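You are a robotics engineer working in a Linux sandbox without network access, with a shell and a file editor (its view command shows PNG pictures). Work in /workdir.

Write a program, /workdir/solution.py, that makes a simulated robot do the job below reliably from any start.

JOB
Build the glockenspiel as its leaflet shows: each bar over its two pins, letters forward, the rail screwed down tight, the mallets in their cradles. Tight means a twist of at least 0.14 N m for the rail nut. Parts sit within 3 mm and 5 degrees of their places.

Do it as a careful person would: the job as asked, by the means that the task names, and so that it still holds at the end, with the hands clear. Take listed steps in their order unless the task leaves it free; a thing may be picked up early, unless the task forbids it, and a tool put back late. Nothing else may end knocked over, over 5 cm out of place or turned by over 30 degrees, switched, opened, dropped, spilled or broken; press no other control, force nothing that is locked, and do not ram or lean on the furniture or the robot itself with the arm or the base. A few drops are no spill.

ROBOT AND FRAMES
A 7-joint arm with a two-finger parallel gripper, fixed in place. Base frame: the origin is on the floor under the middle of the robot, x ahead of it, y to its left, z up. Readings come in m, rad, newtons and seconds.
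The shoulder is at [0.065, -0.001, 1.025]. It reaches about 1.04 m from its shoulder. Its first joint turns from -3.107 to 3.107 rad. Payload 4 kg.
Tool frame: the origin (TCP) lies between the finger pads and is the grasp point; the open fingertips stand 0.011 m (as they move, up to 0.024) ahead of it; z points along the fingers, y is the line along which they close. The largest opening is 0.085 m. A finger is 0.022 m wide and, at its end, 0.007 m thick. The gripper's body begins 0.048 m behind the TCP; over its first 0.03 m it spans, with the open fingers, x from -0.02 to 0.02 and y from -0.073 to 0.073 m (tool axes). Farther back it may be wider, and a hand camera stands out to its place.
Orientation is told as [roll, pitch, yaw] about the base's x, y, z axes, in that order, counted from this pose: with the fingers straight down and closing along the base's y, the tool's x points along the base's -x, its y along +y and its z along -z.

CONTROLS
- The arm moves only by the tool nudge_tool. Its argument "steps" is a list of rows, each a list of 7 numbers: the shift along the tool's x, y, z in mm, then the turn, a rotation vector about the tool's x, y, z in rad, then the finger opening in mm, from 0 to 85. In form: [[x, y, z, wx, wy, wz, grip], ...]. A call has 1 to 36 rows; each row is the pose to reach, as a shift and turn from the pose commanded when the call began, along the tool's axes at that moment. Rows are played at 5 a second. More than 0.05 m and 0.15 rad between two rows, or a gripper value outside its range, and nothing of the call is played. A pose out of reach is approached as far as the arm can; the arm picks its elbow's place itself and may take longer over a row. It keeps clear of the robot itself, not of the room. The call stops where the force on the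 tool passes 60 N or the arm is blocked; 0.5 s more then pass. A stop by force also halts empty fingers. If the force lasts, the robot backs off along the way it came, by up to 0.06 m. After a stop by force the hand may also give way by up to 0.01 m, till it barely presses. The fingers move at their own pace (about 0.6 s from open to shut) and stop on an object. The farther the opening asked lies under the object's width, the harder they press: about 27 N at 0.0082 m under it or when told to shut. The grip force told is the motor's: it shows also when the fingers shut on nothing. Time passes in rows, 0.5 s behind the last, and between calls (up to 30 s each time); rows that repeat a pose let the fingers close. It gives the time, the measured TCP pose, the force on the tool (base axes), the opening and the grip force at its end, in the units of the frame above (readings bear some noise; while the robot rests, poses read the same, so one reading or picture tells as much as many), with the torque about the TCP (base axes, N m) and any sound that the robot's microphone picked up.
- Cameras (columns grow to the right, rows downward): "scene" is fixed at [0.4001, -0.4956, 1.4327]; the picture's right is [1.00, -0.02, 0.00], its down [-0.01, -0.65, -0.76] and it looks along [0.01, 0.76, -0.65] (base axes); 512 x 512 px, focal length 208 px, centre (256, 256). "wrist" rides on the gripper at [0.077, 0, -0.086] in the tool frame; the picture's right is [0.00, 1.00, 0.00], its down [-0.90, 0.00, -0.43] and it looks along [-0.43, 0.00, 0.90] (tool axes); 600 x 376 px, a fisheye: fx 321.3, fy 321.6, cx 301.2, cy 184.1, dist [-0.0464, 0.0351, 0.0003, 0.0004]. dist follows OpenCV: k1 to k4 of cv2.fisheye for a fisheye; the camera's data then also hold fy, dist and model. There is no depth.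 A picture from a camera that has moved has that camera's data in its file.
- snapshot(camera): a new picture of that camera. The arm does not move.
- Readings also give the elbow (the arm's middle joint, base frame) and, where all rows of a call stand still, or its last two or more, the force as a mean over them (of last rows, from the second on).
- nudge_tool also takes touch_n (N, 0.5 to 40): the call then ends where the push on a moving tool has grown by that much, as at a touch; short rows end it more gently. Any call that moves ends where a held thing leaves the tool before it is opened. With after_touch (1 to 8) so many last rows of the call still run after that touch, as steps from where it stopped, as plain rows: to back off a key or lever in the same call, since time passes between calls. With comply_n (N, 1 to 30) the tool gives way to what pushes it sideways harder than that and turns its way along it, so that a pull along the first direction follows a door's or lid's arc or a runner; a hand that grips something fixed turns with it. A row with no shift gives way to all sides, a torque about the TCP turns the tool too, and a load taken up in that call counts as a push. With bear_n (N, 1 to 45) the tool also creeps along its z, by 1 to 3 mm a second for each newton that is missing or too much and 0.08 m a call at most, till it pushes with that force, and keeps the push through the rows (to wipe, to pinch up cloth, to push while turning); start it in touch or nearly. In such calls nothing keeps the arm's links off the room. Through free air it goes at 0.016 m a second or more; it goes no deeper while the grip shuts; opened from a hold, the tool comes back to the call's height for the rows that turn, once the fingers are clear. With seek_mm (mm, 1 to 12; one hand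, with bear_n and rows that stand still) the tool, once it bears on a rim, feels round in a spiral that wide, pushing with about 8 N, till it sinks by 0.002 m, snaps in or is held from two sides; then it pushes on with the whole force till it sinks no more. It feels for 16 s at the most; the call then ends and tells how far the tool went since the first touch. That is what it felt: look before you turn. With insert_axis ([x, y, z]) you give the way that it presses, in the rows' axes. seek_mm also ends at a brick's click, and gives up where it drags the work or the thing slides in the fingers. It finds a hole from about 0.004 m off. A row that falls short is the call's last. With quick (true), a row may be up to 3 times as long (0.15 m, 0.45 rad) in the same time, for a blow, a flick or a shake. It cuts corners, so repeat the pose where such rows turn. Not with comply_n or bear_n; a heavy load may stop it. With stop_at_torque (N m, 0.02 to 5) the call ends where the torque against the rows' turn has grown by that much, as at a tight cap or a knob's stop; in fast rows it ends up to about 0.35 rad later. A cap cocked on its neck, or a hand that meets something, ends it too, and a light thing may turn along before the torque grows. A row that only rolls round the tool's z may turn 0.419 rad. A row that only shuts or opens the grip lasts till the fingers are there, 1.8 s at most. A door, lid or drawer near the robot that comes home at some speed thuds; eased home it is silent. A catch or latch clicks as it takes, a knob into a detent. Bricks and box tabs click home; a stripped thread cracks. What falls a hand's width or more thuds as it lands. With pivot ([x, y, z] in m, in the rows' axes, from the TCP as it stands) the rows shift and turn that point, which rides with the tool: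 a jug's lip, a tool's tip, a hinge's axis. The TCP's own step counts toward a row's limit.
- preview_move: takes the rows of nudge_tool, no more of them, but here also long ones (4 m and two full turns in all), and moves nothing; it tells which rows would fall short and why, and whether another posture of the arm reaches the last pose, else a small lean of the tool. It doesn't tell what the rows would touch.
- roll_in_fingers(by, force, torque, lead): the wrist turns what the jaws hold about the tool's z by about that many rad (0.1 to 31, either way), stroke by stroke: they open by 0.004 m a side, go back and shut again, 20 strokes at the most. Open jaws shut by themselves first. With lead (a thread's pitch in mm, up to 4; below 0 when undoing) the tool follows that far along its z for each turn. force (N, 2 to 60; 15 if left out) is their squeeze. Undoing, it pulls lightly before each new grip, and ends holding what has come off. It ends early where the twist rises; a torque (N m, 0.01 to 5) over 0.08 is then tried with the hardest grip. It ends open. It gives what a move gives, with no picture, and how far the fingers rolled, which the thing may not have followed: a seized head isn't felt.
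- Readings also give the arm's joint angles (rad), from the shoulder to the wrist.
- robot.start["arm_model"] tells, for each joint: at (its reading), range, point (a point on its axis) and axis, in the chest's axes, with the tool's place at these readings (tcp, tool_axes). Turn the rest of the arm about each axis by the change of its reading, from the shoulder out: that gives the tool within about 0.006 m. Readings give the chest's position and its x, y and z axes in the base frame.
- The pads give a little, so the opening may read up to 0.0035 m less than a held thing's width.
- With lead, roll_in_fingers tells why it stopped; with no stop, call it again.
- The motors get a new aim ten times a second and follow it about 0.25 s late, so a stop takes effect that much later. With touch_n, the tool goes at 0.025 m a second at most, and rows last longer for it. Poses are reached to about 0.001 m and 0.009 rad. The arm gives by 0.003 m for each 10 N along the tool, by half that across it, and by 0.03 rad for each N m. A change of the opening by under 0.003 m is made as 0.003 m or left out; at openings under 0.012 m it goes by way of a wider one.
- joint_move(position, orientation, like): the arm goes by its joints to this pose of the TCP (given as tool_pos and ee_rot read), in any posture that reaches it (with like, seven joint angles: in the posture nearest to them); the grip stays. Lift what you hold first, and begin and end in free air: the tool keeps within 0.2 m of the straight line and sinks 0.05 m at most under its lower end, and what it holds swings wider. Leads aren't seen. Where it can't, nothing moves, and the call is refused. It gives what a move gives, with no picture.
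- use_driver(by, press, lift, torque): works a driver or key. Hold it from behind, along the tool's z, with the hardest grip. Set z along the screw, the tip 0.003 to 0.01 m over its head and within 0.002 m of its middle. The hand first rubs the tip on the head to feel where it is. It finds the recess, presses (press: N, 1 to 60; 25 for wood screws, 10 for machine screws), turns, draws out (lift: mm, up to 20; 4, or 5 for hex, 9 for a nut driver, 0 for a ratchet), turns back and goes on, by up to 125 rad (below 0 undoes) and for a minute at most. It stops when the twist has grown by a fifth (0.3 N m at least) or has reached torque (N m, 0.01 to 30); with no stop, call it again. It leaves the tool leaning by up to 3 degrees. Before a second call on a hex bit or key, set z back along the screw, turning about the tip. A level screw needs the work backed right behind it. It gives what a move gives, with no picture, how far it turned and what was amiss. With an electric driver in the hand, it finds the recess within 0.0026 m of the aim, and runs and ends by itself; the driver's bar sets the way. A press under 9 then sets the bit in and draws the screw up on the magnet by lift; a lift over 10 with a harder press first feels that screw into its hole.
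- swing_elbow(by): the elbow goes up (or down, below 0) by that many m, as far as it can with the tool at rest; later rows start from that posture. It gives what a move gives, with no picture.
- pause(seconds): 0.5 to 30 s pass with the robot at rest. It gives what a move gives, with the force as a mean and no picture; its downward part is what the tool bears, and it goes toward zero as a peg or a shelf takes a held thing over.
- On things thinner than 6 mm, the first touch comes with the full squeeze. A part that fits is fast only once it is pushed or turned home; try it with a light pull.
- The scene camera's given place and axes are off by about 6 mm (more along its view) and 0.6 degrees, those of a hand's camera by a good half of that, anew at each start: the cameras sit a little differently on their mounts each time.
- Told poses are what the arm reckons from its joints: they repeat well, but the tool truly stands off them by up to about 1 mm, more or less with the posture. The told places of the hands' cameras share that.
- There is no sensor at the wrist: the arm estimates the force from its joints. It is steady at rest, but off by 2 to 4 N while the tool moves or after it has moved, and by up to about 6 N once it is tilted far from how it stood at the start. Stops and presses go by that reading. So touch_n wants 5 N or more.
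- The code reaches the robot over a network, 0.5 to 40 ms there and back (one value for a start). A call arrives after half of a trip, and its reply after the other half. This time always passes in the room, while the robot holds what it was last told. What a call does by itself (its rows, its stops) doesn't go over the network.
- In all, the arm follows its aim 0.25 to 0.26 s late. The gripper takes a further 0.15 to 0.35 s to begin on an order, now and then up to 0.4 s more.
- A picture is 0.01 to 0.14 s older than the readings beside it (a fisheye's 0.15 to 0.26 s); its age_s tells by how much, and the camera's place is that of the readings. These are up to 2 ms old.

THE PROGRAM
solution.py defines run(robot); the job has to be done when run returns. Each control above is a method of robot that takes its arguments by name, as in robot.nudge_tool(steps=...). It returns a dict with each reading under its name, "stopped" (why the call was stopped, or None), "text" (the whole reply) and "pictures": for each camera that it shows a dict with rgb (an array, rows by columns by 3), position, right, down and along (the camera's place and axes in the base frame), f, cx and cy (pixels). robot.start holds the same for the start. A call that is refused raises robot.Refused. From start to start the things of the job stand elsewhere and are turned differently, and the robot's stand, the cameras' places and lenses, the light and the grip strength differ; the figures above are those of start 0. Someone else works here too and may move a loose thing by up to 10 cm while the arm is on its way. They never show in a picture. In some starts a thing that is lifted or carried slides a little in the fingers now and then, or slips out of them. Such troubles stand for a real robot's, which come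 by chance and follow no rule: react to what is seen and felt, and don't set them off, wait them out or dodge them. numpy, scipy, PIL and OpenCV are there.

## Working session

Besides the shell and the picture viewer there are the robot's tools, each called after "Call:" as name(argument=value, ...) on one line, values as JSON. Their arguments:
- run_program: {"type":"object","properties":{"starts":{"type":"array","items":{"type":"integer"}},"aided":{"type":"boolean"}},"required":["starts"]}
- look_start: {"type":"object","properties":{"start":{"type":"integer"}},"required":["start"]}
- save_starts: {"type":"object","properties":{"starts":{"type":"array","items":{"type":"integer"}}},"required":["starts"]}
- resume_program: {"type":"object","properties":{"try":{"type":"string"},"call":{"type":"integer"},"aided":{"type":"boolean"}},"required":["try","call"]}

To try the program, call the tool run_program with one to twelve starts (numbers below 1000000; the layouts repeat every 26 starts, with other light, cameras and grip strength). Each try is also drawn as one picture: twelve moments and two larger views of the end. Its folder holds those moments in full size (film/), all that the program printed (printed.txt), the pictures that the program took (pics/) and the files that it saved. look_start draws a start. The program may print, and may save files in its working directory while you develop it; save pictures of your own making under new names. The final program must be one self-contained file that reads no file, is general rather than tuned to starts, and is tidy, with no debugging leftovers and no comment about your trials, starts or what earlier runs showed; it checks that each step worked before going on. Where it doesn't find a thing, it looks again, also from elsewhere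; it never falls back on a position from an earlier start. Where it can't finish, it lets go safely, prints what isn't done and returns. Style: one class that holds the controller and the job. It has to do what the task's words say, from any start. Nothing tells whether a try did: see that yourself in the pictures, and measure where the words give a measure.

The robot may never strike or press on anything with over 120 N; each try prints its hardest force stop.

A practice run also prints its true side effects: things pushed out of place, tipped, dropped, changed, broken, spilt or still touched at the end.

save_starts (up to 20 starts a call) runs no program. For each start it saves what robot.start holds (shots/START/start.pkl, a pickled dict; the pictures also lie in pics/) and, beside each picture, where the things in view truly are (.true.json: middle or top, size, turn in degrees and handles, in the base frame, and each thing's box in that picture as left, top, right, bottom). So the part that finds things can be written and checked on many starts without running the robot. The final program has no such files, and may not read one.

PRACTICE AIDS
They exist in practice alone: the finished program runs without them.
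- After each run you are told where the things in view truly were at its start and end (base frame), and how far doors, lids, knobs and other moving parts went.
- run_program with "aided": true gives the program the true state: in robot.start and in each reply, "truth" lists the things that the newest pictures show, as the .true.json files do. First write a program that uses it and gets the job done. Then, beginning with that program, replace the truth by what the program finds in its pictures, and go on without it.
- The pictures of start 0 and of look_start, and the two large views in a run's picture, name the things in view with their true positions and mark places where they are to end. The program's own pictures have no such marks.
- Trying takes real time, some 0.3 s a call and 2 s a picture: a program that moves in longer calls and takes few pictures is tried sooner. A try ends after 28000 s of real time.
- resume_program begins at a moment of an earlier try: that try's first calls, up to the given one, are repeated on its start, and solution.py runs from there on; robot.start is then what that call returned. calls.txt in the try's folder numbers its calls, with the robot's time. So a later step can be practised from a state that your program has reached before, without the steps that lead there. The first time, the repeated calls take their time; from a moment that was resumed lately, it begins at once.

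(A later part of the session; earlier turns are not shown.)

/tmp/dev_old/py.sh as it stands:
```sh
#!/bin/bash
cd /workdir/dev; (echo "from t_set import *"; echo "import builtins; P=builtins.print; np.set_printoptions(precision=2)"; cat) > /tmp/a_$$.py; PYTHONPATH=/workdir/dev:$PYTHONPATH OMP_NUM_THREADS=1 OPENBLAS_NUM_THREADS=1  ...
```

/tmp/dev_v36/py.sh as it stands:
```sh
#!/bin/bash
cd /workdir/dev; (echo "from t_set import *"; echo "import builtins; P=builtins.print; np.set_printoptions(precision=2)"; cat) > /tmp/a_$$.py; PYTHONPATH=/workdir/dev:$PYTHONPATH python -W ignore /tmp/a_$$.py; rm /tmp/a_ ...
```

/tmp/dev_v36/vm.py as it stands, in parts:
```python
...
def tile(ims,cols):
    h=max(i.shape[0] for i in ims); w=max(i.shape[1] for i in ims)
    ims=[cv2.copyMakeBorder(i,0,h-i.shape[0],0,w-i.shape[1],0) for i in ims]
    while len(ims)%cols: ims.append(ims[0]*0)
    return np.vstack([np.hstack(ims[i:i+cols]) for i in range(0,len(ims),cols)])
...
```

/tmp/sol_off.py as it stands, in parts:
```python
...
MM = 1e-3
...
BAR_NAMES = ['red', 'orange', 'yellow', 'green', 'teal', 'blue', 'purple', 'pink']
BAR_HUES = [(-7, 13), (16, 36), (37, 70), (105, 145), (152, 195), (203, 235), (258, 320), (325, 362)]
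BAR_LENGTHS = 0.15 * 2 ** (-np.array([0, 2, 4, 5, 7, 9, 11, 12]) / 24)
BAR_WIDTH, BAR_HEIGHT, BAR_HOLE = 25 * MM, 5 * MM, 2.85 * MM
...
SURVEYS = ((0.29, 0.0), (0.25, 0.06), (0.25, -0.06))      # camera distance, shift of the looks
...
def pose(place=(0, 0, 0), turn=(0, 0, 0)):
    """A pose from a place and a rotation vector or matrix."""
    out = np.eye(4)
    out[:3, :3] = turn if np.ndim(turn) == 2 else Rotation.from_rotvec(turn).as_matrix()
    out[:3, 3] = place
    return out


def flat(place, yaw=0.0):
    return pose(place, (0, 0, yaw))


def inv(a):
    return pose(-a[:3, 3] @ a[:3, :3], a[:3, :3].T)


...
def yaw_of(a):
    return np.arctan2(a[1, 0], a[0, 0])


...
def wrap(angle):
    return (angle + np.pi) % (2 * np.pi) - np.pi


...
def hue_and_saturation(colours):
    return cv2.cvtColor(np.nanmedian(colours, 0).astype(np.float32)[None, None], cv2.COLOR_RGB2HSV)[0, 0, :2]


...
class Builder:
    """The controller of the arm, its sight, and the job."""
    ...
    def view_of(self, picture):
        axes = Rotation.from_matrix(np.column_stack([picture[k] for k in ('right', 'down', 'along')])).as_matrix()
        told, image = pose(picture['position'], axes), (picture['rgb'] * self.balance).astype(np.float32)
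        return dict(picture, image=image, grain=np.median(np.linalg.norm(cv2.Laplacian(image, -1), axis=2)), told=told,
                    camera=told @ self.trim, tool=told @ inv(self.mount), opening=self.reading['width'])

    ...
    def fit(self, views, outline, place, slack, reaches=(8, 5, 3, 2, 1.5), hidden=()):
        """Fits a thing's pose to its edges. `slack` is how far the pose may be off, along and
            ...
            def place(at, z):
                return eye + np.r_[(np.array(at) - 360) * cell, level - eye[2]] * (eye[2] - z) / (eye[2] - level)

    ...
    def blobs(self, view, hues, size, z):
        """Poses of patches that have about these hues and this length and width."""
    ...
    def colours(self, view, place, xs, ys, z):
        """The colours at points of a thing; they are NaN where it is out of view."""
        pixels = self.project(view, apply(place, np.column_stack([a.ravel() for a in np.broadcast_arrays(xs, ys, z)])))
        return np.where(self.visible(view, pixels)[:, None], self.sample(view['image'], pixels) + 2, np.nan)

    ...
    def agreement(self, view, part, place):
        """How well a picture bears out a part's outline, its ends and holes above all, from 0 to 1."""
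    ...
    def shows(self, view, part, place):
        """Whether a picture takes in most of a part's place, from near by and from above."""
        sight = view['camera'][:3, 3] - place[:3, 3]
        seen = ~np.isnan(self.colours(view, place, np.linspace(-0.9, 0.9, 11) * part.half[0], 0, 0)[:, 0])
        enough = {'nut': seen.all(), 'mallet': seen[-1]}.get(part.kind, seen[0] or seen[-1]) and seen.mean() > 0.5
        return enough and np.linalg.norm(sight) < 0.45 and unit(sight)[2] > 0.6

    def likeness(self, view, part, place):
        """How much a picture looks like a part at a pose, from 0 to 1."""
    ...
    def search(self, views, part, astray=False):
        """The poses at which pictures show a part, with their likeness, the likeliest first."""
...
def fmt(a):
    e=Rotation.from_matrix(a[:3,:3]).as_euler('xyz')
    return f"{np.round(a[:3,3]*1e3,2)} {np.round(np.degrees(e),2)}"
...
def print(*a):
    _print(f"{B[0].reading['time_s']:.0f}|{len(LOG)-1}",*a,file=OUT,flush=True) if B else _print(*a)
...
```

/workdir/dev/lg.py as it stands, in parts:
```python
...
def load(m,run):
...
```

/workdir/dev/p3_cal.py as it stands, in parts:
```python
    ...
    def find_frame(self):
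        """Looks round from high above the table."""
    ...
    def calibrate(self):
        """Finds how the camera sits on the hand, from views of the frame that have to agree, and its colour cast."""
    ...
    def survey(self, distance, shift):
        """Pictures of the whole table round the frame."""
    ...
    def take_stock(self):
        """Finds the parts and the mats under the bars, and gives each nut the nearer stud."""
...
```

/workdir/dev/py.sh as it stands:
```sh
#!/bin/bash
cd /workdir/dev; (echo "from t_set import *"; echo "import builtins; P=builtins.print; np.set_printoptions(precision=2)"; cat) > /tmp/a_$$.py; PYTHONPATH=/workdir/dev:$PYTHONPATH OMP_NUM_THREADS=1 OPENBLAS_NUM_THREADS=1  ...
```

View /workdir/runs/068_start136/film.png

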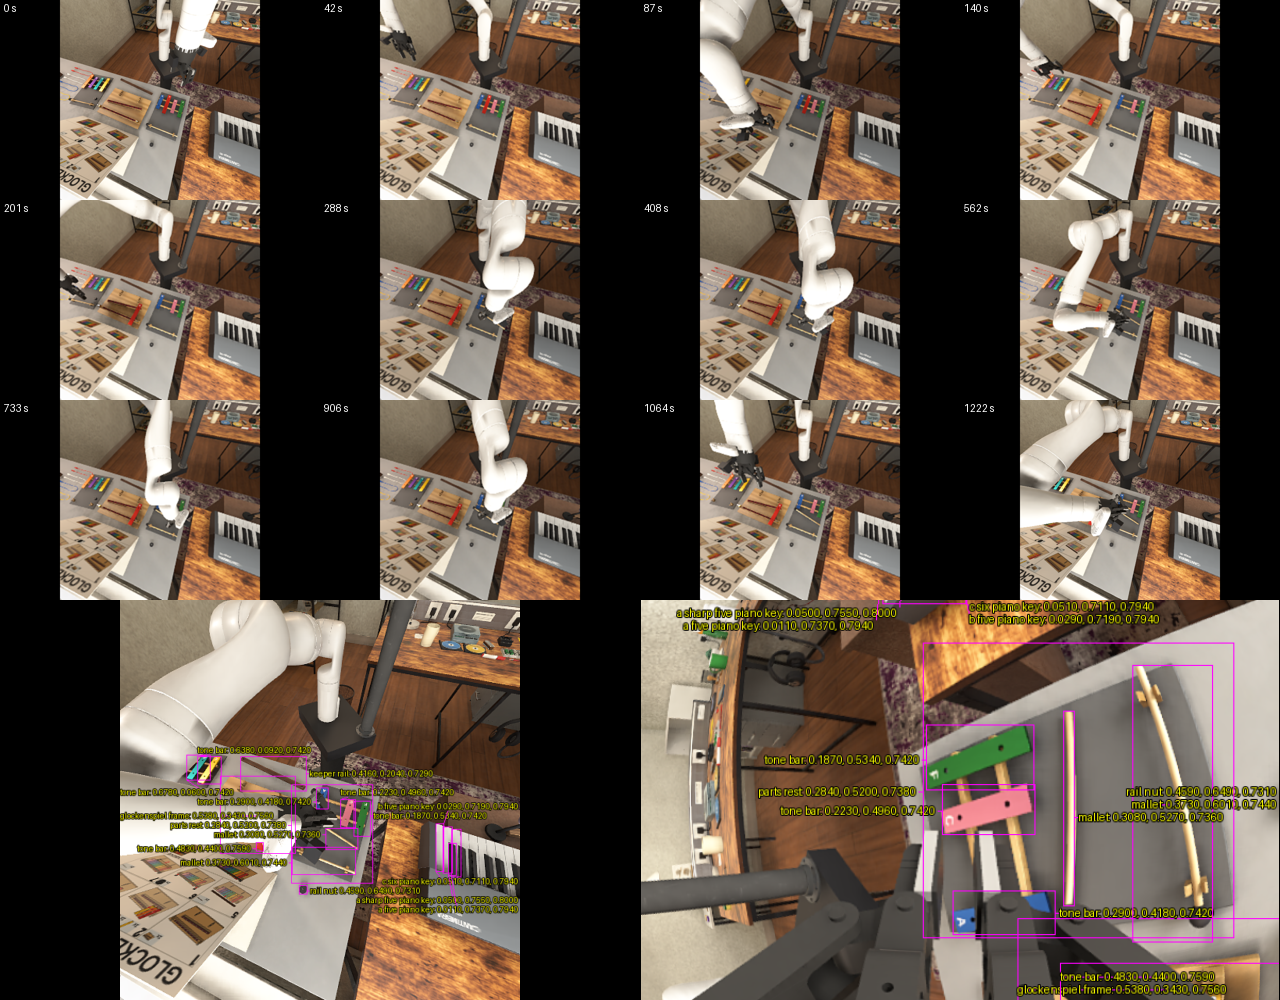

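```bash
cd /workdir/dev; cat > cl.py <<'E'
# helpers for clean-build runs: rebuild views from pics/
import json,glob,os,pickle,numpy as np
from PIL import Image
class Dummy: pass
def builder(m,run):
    s=int(run.split('start')[-1]); r=Dummy(); r.start=pickle.load(open(f'/workdir/shots/{s%26}/start.pkl','rb')); b=m.Builder(r)
    files=sorted(glob.glob(f'/workdir/runs/{run}/pics/*_wrist.png'),key=lambda f:int(os.path.basename(f).split('_')[0]))[1:]
    def V(i):
        j=json.load(open(files[i][:-3]+'json')); j['rgb']=np.array(Image.open(files[i]).convert('RGB')); return b.view_of(j)
    b.i=0
    def look():
        b.i+=1; return V(b.i-1)
    b.look=look; b.travel=lambda *a,**k:None; b.move=lambda *a,**k:None; b.unwind=lambda *a,**k:None
    return b,V,files
E
./py.sh <<'E'
import cl
b,V,files=cl.builder(m,'068_start136')
b.find_frame(); b.calibrate(); P(b.i,b.balance,m.fmt(b.trim))
i0=b.i; views=b.survey(*SURVEYS[0]); P(b.i,len(views))
im=np.vstack([np.hstack([views[0]['rgb'],views[1]['rgb']]),np.hstack([np.clip(views[0]['image'],0,255).astype(np.uint8),views[-1]['rgb']])])
cv2.imwrite('/workdir/v/a.png',im[...,::-1])
T={'orange bar':(0.759,-0.005,-39),'yellow bar':(0.638,0.092,-39),'red bar':(0.26,0.459,-46)}
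for p in b.kit[:3]:
    x,y,a=T[p.name]; place=flat((x,y,b.table+p.rest),np.radians(a+90))
    P(p.name,[(round(k,2),m.fmt(inv(b.frame)@q)) for k,q in b.search(views,p)[:2]])
    for v in views:
        if b.shows(v,p,place):
            run = np.linspace(-0.4, 0.4, 15)[:, None] * p.length
            face = b.colours(v, place, run, np.array([-0.25, 0.25]) * p.width, 0)
            P('   ',np.nanmedian(face,0),np.nanmedian(face,0)/b.balance,hue_and_saturation(face),round(b.likeness(v,p,place),2),round(b.agreement(v,p,place),2),len(b.blobs(v,p.hues,(p.length,p.width),place[2,3])))
E
```

```text
7 [1.03 0.98 0.97] [ 1.12  0.23 -0.41] [-0.15  0.03 -0.18]
17 10
red bar [(np.float64(0.94), '[-274.64 -124.31   17.5 ] [ 0.    0.   90.67]'), (np.float64(0.94), '[-274.69 -124.27   16.97] [-0.02  0.08 90.81]')]
    [163.2   32.5   21.77] [158.72  33.16  22.41] [4.55 0.87] 0.8 0.8 5
    [206.11  45.41  34.24] [200.46  46.33  35.24] [3.9  0.83] 0.99 0.99 1
    [208.33  46.84  36.89] [202.61  47.79  37.97] [3.48 0.82] 0.97 0.97 0
orange bar [(np.float64(0.5), '[ 278.5  -110.47   18.44] [-0.79 -0.03 97.75]'), (np.float64(0.43), '[ 278.64 -110.54   17.5 ] [ 0.   -0.   97.75]')]
    [248.33 233.14 197.74] [241.52 237.87 203.51] [41.98  0.2 ] 1.0 1.0 6
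    [264.18 234.21 169.89] [256.93 238.97 174.85] [40.93  0.36] 0.92 0.92 8
    [258.72 174.85 102.44] [251.61 178.4  105.43] [27.8  0.6] 1.0 1.0 17
yellow bar [(np.float64(0.91), '[250.77 -98.73  17.5 ] [ 0.   0.  97.7]'), (np.float64(0.91), '[250.77 -98.73  17.5 ] [ 0.   0.  97.7]')]
    [251.25 238.21 214.88] [244.36 243.04 221.15] [38.48  0.14] 0.0 0.95 0
    [263.37 206.81  34.63] [256.14 211.01  35.64] [45.16  0.87] 0.42 0.42 3
    [249.71 189.96  43.69] [242.86 193.82  44.97] [42.6   0.83] 0.53 0.53 5
```

View /workdir/v/a.png

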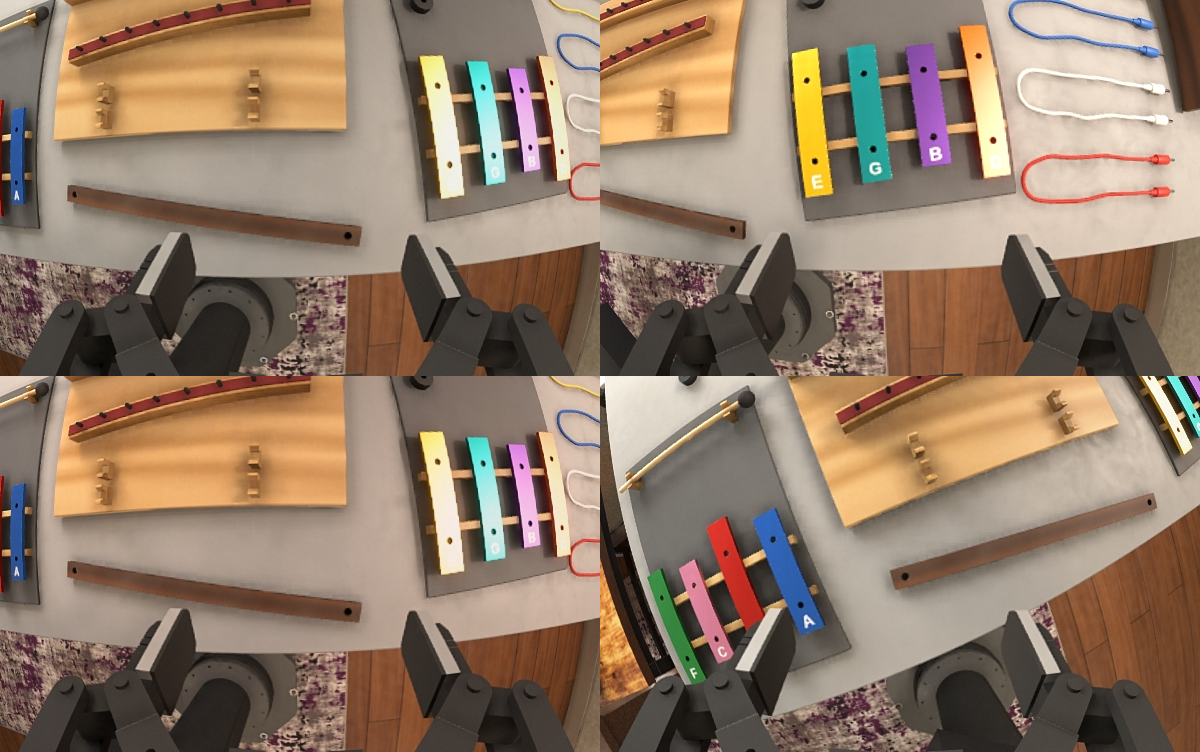

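```bash
cd /workdir/dev; cat >> cl.py <<'E'
def truth_bars(s,lengths):
    out={}
    for f in glob.glob(f'/workdir/shots/{s%26}/**/*.true.json',recursive=True):
        J=json.load(open(f)); J=J if isinstance(J,list) else J.get('things',J)
        for t in J:
            if t['name']=='tone bar': out[int(np.argmin(abs(lengths-t['size'][1])))]=(np.array(t['centre']),np.radians(t['yaw'])+np.pi/2)
    return out
def surveyed(m,runs):
    """yields run, builder (calibrated), the first survey's views"""
    path='/workdir/dev/surv.pkl'; C=pickle.load(open(path,'rb')) if os.path.exists(path) else {}
    for run in runs:
        b,V,files=builder(m,run)
        if run not in C:
            try:
                b.find_frame(); b.calibrate(); i0=b.i; b.leaflet=None; b.survey(*m.SURVEYS[0])
                C[run]=(b.trim,b.frame,b.table,b.balance,b.leaflet,i0,b.i)
            except Exception as e: C[run]=None
            D=pickle.load(open(path,'rb')) if os.path.exists(path) else {}; D.update(C); pickle.dump(D,open(path+str(os.getpid()),'wb')); os.replace(path+str(os.getpid()),path)
        if C[run] is None: continue
        b.trim,b.frame,b.table,b.balance,b.leaflet,i0,b.i=C[run]
        yield run,b,[V(i) for i in range(i0,b.i)]
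def all_runs():
    seen={}
    for r in sorted(glob.glob('/workdir/runs/0[4-9]*_start*')):
        if os.path.exists(r+'/calls.txt') and 'joint_move' in open(r+'/calls.txt').readline() and len(glob.glob(r+'/pics/*wrist.png'))>20: seen[int(r.split('start')[-1])]=os.path.basename(r)
    return [seen[k] for k in sorted(seen)]
E
cat > t_glare.txt <<'E'
import cl,os,time
k=int(os.environ['K']); R=[]
for run,b,views in cl.surveyed(m,cl.all_runs()[k::2]):
    T=cl.truth_bars(int(run.split('start')[-1]),BAR_LENGTHS)
    b.survey=lambda d,s:views
    marks={}; letters={}
    s0,l0=b.search,b.letter_end
    def search(v,p,astray=False):
        if p.kind!='bar': return []
        f=s0(v,p,astray); marks[p.name]=f; return f
    def letter(v,p,q): letters[p.name]=l0(v,p,q); return letters[p.name]
    b.search,b.letter_end=search,letter
    keep=m.SURVEYS; m.SURVEYS=keep[:1]; t=time.time(); b.take_stock(); m.SURVEYS=keep
    for i,p in enumerate(b.kit[:8]):
        if i not in T: continue
        c,yaw=T[i]; f=marks.get(p.name,[])
        good=max([k_ for k_,q in f if np.linalg.norm((q[:3,3]-c)[:2])<0.008],default=0); bad=max([k_ for k_,q in f if np.linalg.norm((q[:3,3]-c)[:2])>=0.008],default=0)
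        ok=p.pose is not None and np.linalg.norm((p.pose[:3,3]-c)[:2])<0.008
        R.append((run,p.name,good,bad,abs(letters.get(p.name,0))*(1 if ok and abs(wrap(yaw_of(p.pose)-yaw))<1 else -1),ok,time.time()-t))
pickle.dump(R,open(f'/tmp/glare{k}.pkl','wb'))
E
cat > gl.sh <<'E'
#!/bin/bash
cd /workdir/dev
K=0 ./py.sh < t_glare.txt & K=1 ./py.sh < t_glare.txt; wait
python - <<'F'
import pickle,numpy as np
R=pickle.load(open('/tmp/glare0.pkl','rb'))+pickle.load(open('/tmp/glare1.pkl','rb'))
f=lambda r:f"{r[0][9:]}:{r[1][:3]} {r[2]:.2f}/{r[3]:.2f}/{r[4]:.2f}"
print(len(R),'bars; not ok',[f(r) for r in R if not r[5]],'time',np.median([r[6] for r in R]))
print('low good',[f(r) for r in sorted(R,key=lambda r:r[2])[:10]])
print('high bad',[f(r) for r in sorted(R,key=lambda r:-r[3])[:10]])
print('low letter',[f(r) for r in sorted(R,key=lambda r:r[4])[:12]])
F
E
chmod +x gl.sh; time ./gl.sh
```

```text
Still running in the background as job /tmp/bash_jobs.1000/1e9dfc8416ee (pid 19078).Traceback (most recent call last):
  File "/tmp/a_19085.py", line 5, in <module>
    for run,b,views in cl.surveyed(m,cl.all_runs()[k::2]):
                       ~~~~~~~~~~~^^^^^^^^^^^^^^^^^^^^^^^
  File "/workdir/dev/cl.py", line 26, in surveyed
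    b,V,files=builder(m,run)
              ~~~~~~~^^^^^^^
  File "/workdir/dev/cl.py", line 6, in builder
    s=int(run.split('start')[-1]); r=Dummy(); r.start=pickle.load(open(f'/workdir/shots/{s%26}/start.pkl','rb')); b=m.Builder(r)
                                                                                                                    ^^^^^^^^^
AttributeError: module 'sol_off' has no attribute 'Builder'
```

```bash
cd /workdir/dev; sed -i 's/K=0 .\/py.sh < t_glare.txt & K=1/K=0 .\/py.sh < t_glare.txt \& sleep 4; K=1/' gl.sh.tmp 2>/dev/null; cp gl.sh gl2.sh; sed -i 's/t_glare.txt & K=1/t_glare.txt \& sleep 4; K=1/' gl2.sh; python -c "
import pickle; C=pickle.load(open('surv.pkl','rb')); print(len(C),[k for k,v in C.items() if v is None]); import cl; print(len(cl.all_runs()))"; ps aux | grep a_1 | head -3; ls /tmp/glare*; cat lg.py | head -12
```

```text
38 ['061_start6', '059_start9']
115
agent    19115  0.0  0.0   4320  2680 ?        S    02:08   0:00 grep a_1
import pickle,glob,hashlib,cv2,numpy as np,sys,os
from off import module,Dummy
def load(m,run):
    run=glob.glob('/workdir/runs/'+run)[0]; L=pickle.load(open(run+'/log.pkl','rb')); s=int(run.split('start')[-1])
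    if not os.path.exists(run+'/md5.pkl'):
        pickle.dump({hashlib.md5(np.ascontiguousarray(cv2.imread(f)[...,::-1]).tobytes()).hexdigest():f for f in glob.glob(run+'/pics/*wrist.png')},open(run+'/md5.pkl','wb'))
    H=pickle.load(open(run+'/md5.pkl','rb'))
    class V(dict):
        def __missing__(self,k):
            if k=='image': self[k]=cv2.imread(H[self['md5']])[...,::-1].astype(np.float32)*np.float32(self.get('balance',1)); return self[k]
            if k=='grain': self[k]=np.median(np.linalg.norm(cv2.Laplacian(self['image'],-1),axis=2)); return self[k]
            raise KeyError(k)ls: cannot access '/tmp/glare*': No such file or directory
```

```bash
cd /workdir/dev
K=0 timeout 570 ./py.sh < t_glare.txt; ls /tmp/glare*
```

```text
/tmp/glare1.pkl
```

```bash
cd /workdir/dev; sed -i 's/^K=0.*/[ -z "$1" ] \&\& { K=0 .\/py.sh < t_glare.txt \& sleep 4; K=1 .\/py.sh < t_glare.txt; wait; }/' gl2.sh; cp /tmp/glare1.pkl /tmp/glare0.pkl; ./gl2.sh x; python -c "
import pickle; C=pickle.load(open('surv.pkl','rb')); print(len(C))"
cat > t_sat.txt <<'E'
import cl,os
k=int(os.environ['K']); R=[]
for run,b,views in cl.surveyed(m,cl.all_runs()[k::2]):
    T=cl.truth_bars(int(run.split('start')[-1]),BAR_LENGTHS)
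    for i,p in enumerate(b.kit[:8]):
        if i not in T: continue
        c,yaw=T[i]; place=flat((*c[:2],b.table+p.rest),yaw); V=[v for v in views if b.shows(v,p,place)]
        place=b.fit(V,p.outline,place,(3,3,0,0,0,30),(5,3,2,1.5))[0]
        for v in V:
            face=b.colours(v,place,np.linspace(-0.4,0.4,15)[:,None]*p.length,np.array([-0.25,0.25])*p.width,0)
            along,across=np.linspace(0.34,0.45,9)[:,None]*p.length,np.linspace(-5,5,9)*MM
            ends=np.array([b.colours(v,place,s*along,across,BAR_HEIGHT/2) for s in(-1,1)])
            R.append(dict(run=run,i=i,face=face,ends=ends,agree=b.agreement(v,p,place)))
pickle.dump(R,open(f'/tmp/sat{k}.pkl','wb'))
E
K=0 ./py.sh < t_sat.txt & sleep 4; K=1 ./py.sh < t_sat.txt; wait; ls -la /tmp/sat*
```

```text
880 bars; not ok ['136:ora 0.00/0.50/-0.34', '136:ora 0.00/0.50/-0.34'] time 5.239297151565552
low good ['136:ora 0.00/0.50/-0.34', '136:ora 0.00/0.50/-0.34', '52:tea 0.68/0.00/0.81', '52:tea 0.68/0.00/0.81', '56:ora 0.72/0.21/0.83', '56:ora 0.72/0.21/0.83', '52:pur 0.76/0.00/0.79', '52:pur 0.76/0.00/0.79', '74:gre 0.79/0.27/0.93', '74:gre 0.79/0.27/0.93']
high bad ['92:ora 0.94/0.65/0.82', '92:ora 0.94/0.65/0.82', '70:pin 0.95/0.60/0.86', '70:pin 0.95/0.60/0.86', '74:ora 0.94/0.58/0.61', '74:ora 0.94/0.58/0.61', '122:ora 0.94/0.58/0.73', '122:ora 0.94/0.58/0.73', '72:pin 0.87/0.58/0.83', '72:pin 0.87/0.58/0.83']
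low letter ['136:ora 0.00/0.50/-0.34', '136:ora 0.00/0.50/-0.34', '56:yel 0.85/0.00/0.00', '82:yel 0.89/0.00/0.00', '108:yel 0.89/0.00/0.00', '56:yel 0.85/0.00/0.00', '82:yel 0.89/0.00/0.00', '108:yel 0.89/0.00/0.00', '52:ora 0.86/0.50/0.46', '52:ora 0.86/0.50/0.46', '144:ora 0.94/0.50/0.52', '144:ora 0.94/0.50/0.52']
95
-rw-r--r-- 1 agent agent 3289270 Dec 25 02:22 /tmp/sat0.pkl
-rw-r--r-- 1 agent agent 3260261 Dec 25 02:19 /tmp/sat1.pkl
```

```bash
cd /workdir/dev; ./py.sh <<'E'
R=pickle.load(open('/tmp/sat0.pkl','rb'))+pickle.load(open('/tmp/sat1.pkl','rb')); P(len(R))
def hsv(f): f=f[~np.isnan(f[:,0])]; return cv2.cvtColor(f.astype(np.float32)[None],cv2.COLOR_RGB2HSV)[0]
for i in range(8):
    H=np.array([np.r_[hue_and_saturation(r['face']),np.nanmedian(r['face'],0).max()] for r in R if r['i']==i])
    lo,hi=BAR_HUES[i]; h=(H[:,0]-lo+60)%360+lo-60
    dull=H[H[:,2]<225]
    P(BAR_NAMES[i],(lo,hi),'hue',np.percentile(h,[0,1,50,99,100]).round(),'sat',np.percentile(H[:,1],[0,1,5,50]).round(2),'sat(dull)',np.percentile(dull[:,1],[0,1,5]).round(2),'val',np.percentile(H[:,2],[0,50,95]).round())
def share(r,least=0.25):
    h,s,v=hsv(r['face']).T; lo,hi=BAR_HUES[r['i']]
    return np.where(((h-lo+12)%360<hi-lo+24)&(s>least),1,0.75*((v>235)&(s<0.4))).mean()
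for least in (0.2,0.25,0.3):
    S=np.array([share(r,least) for r in R]); P(least,np.percentile(S,[0,.1,.3,1,3,10]).round(2),[(R[k]['run'][9:],R[k]['i'],S[k].round(2),np.nanmedian(R[k]['face'],0).round().tolist()) for k in np.argsort(S)[:4]])
# letters
def ink0(e):
    face=np.median(e,(0,1)); plain,white=np.percentile(e[...,np.argmin(face)],(30,92),1); return (white-plain)/face.max()
def ink1(e):
    face=np.median(e,(0,1)); c=e[...,np.argmin(face)].reshape(2,9,9)
    x=np.linspace(-1,1,9); A=np.column_stack([np.ones(81),np.repeat(x,9),np.tile(x,9)])
    res=c.reshape(2,81)-(A@np.linalg.lstsq(A,c.reshape(2,81).T,rcond=None)[0]).T
    plain,white=np.percentile(res,(30,92),1); return (white-plain)/face.max()
G=[r for r in R if not np.isnan(r['ends']).any()]
for f in (ink0,ink1):
    I=np.array([f(r['ends']) for r in G]); L=(I[:,0]-I[:,1])/(I.sum(1)+0.05)
    P(f.__name__,'letter',np.percentile(I[:,0],[0,.1,1,5,50]).round(2),'plain',np.percentile(I[:,1],[50,95,99,99.9,100]).round(2),'L',np.percentile(L,[0,.1,.3,1,5]).round(2),[(G[k]['run'][9:],G[k]['i'],I[k].round(2).tolist()) for k in np.argsort(L)[:6]])
E
```

```text
2710
red (-7, 13) hue [2. 2. 4. 6. 7.] sat [0.76 0.79 0.8  0.85] sat(dull) [0.76 0.79 0.8 ] val [ 87. 142. 192.]
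orange (16, 36) hue [23. 23. 25. 57. 68.] sat [0.05 0.15 0.24 0.88] sat(dull) [0.21 0.57 0.81] val [ 89. 217. 269.]
yellow (37, 70) hue [30. 40. 43. 59. 76.] sat [0.1  0.16 0.49 0.91] sat(dull) [0.44 0.75 0.89] val [ 85. 190. 264.]
green (105, 145) hue [106. 108. 123. 136. 136.] sat [0.54 0.55 0.56 0.58] sat(dull) [0.54 0.55 0.56] val [ 55.  93. 130.]
teal (152, 195) hue [142. 158. 174. 184. 186.] sat [0.08 0.44 0.61 0.77] sat(dull) [0.48 0.7  0.71] val [ 42. 112. 243.]
blue (203, 235) hue [211. 213. 217. 220. 221.] sat [0.59 0.61 0.63 0.73] sat(dull) [0.59 0.61 0.63] val [ 56. 111. 153.]
purple (258, 320) hue [262. 267. 284. 333. 376.] sat [0.12 0.21 0.34 0.51] sat(dull) [0.24 0.45 0.48] val [ 44. 109. 254.]
pink (325, 362) hue [325. 327. 349. 363. 365.] sat [0.39 0.39 0.41 0.46] sat(dull) [0.39 0.39 0.41] val [102. 170. 226.]
0.2 [0.2  0.75 0.78 0.83 0.97 0.97] [('65', 1, np.float64(0.2), [216.0, 207.0, 170.0]), ('74', 2, np.float64(0.72), [220.0, 158.0, 20.0]), ('7', 1, np.float64(0.75), [262.0, 255.0, 249.0]), ('52', 6, np.float64(0.75), [266.0, 243.0, 235.0])]
0.25 [0.17 0.72 0.75 0.81 0.96 0.97] [('65', 1, np.float64(0.17), [216.0, 207.0, 170.0]), ('65', 6, np.float64(0.43), [212.0, 161.0, 197.0]), ('52', 2, np.float64(0.7), [270.0, 249.0, 228.0]), ('74', 2, np.float64(0.72), [220.0, 158.0, 20.0])]
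0.3 [0.1  0.62 0.73 0.8  0.93 0.97] [('65', 6, np.float64(0.1), [212.0, 161.0, 197.0]), ('65', 1, np.float64(0.13), [216.0, 207.0, 170.0]), ('48', 6, np.float64(0.52), [231.0, 167.0, 214.0]), ('113', 6, np.float64(0.66), [241.0, 197.0, 226.0])]
ink0 letter [0.   0.   0.06 0.17 0.75] plain [0.02 0.05 0.08 0.12 0.12] L [-0.59 -0.5  -0.25 -0.04  0.54] [('121', 2, [0.0, 0.09]), ('144', 1, [0.0, 0.09]), ('77', 1, [0.02, 0.11]), ('136', 2, [0.03, 0.11]), ('121', 1, [0.01, 0.05]), ('98', 2, [0.0, 0.04])]
ink1 letter [0.   0.01 0.05 0.16 0.62] plain [0.01 0.03 0.05 0.06 0.07] L [-0.05 -0.    0.13  0.41  0.66] [('144', 1, [0.0, 0.01]), ('121', 2, [0.0, 0.01]), ('98', 2, [0.0, 0.01]), ('7', 1, [0.02, 0.01]), ('121', 1, [0.01, 0.01]), ('52', 1, [0.01, 0.01])]
```

```bash
cd /workdir/dev; grep -n "hue_and_saturation\|plan\.hue\|plan\.saturation" p?_*.py | cut -c1-150; ./py.sh <<'E'
from scipy.signal import detrend
R=pickle.load(open('/tmp/sat0.pkl','rb'))+pickle.load(open('/tmp/sat1.pkl','rb'))
def share(r,least=0.25):
    f=r['face']; f=f[~np.isnan(f[:,0])]
    h,s,v=cv2.cvtColor(f.astype(np.float32)[None],cv2.COLOR_RGB2HSV)[0].T; lo,hi=BAR_HUES[r['i']]
    return np.where(((h-lo+12)%360<hi-lo+24)&(s>least),1,0.7*((f.min(1)>150)&(v>205))).mean()
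for least in (0.25,0.3):
    S=np.array([share(r,least) for r in R]); P(least,np.percentile(S,[0,.1,.3,1,3,10]).round(2),[(R[k]['run'][9:],R[k]['i'],float(S[k].round(2)),np.nanmedian(R[k]['face'],0).round().tolist()) for k in np.argsort(S)[:4]])
def mk(fn):
    def ink(e):
        face=np.median(e,(0,1)); c=fn(e[...,np.argmin(face)].reshape(2,9,9)).reshape(2,81)
        plain,white=np.percentile(c,(30,92),1); return (white-plain)/face.max()
    return ink
G=[r for r in R if not np.isnan(r['ends']).any()]
for name,fn in (('along',lambda c:detrend(c,1)),('both',lambda c:detrend(detrend(c,1),2)),('rowmean',lambda c:c-c.mean(2,keepdims=True)),('rowmin',lambda c:c-c.min(2,keepdims=True))):
    f=mk(fn); I=np.array([f(r['ends']) for r in G]); L=(I[:,0]-I[:,1])/(I.sum(1)+0.05)
    P(name,'letter',np.percentile(I[:,0],[0,.1,1,5,50]).round(2),'plain',np.percentile(I[:,1],[50,95,99,99.9,100]).round(2),'L',np.percentile(L,[0,.1,.3,1,5]).round(2),'by bar',[float(np.median(I[[r['i']==i for r in G],0]).round(2)) for i in range(8)])
E
```

```text
p0_head.py:118:def hue_and_saturation(colours):
p2_find.py:26:        coloured = plan.seen & ((plan.hue - low) % 360 < hues[1] - low)
p2_find.py:30:            mask = (coloured & (plan.saturation > least)).astype(np.uint8)
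p2_find.py:81:        rows, columns = np.nonzero(peaks & (bored | (plan.saturation < 0.35)))
p2_find.py:136:            flaws = [(np.median(body) / np.nanmedian(around) - 0.8) / 0.2, (hue_and_saturation(body)[1] - 0.33) / 0.2,
p2_find.py:146:            flaws = [(bore - 0.4) / 0.4, min(patchy, 3 * bore), (hue_and_saturation(seen[12:])[1] - 0.33) / 0.2]
p2_find.py:152:        (hue, saturation), face = hue_and_saturation(face), np.nanmedian(face, 0)
0.25 [0.68 0.7  0.75 0.8  0.96 0.97] [('98', 2, 0.68, [263.0, 258.0, 237.0]), ('7', 1, 0.7, [262.0, 255.0, 249.0]), ('52', 1, 0.7, [269.0, 249.0, 234.0]), ('113', 1, 0.7, [243.0, 238.0, 217.0])]
0.3 [0.57 0.7  0.72 0.76 0.94 0.97] [('65', 6, 0.57, [212.0, 161.0, 197.0]), ('98', 2, 0.68, [263.0, 258.0, 237.0]), ('113', 1, 0.7, [243.0, 238.0, 217.0]), ('7', 1, 0.7, [262.0, 255.0, 249.0])]
along letter [0.   0.01 0.05 0.12 0.48] plain [0.01 0.03 0.04 0.06 0.07] L [-0.03 -0.01  0.11  0.4   0.62] by bar [0.61, 0.34, 0.28, 0.79, 0.66, 0.53, 0.53, 0.34]
both letter [0.   0.   0.01 0.04 0.25] plain [0.01 0.02 0.03 0.04 0.05] L [-0.04 -0.02  0.01  0.13  0.37] by bar [0.29, 0.16, 0.08, 0.31, 0.34, 0.47, 0.29, 0.21]
rowmean letter [0.   0.   0.02 0.08 0.36] plain [0.01 0.04 0.06 0.08 0.09] L [-0.25 -0.14 -0.04  0.1   0.42] by bar [0.37, 0.18, 0.23, 0.79, 0.42, 0.61, 0.43, 0.31]
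rowmin letter [0.   0.01 0.05 0.13 0.66] plain [0.02 0.04 0.07 0.09 0.09] L [-0.12 -0.08  0.05  0.25  0.57] by bar [0.74, 0.41, 0.43, 1.13, 0.85, 1.05, 0.74, 0.45]
```

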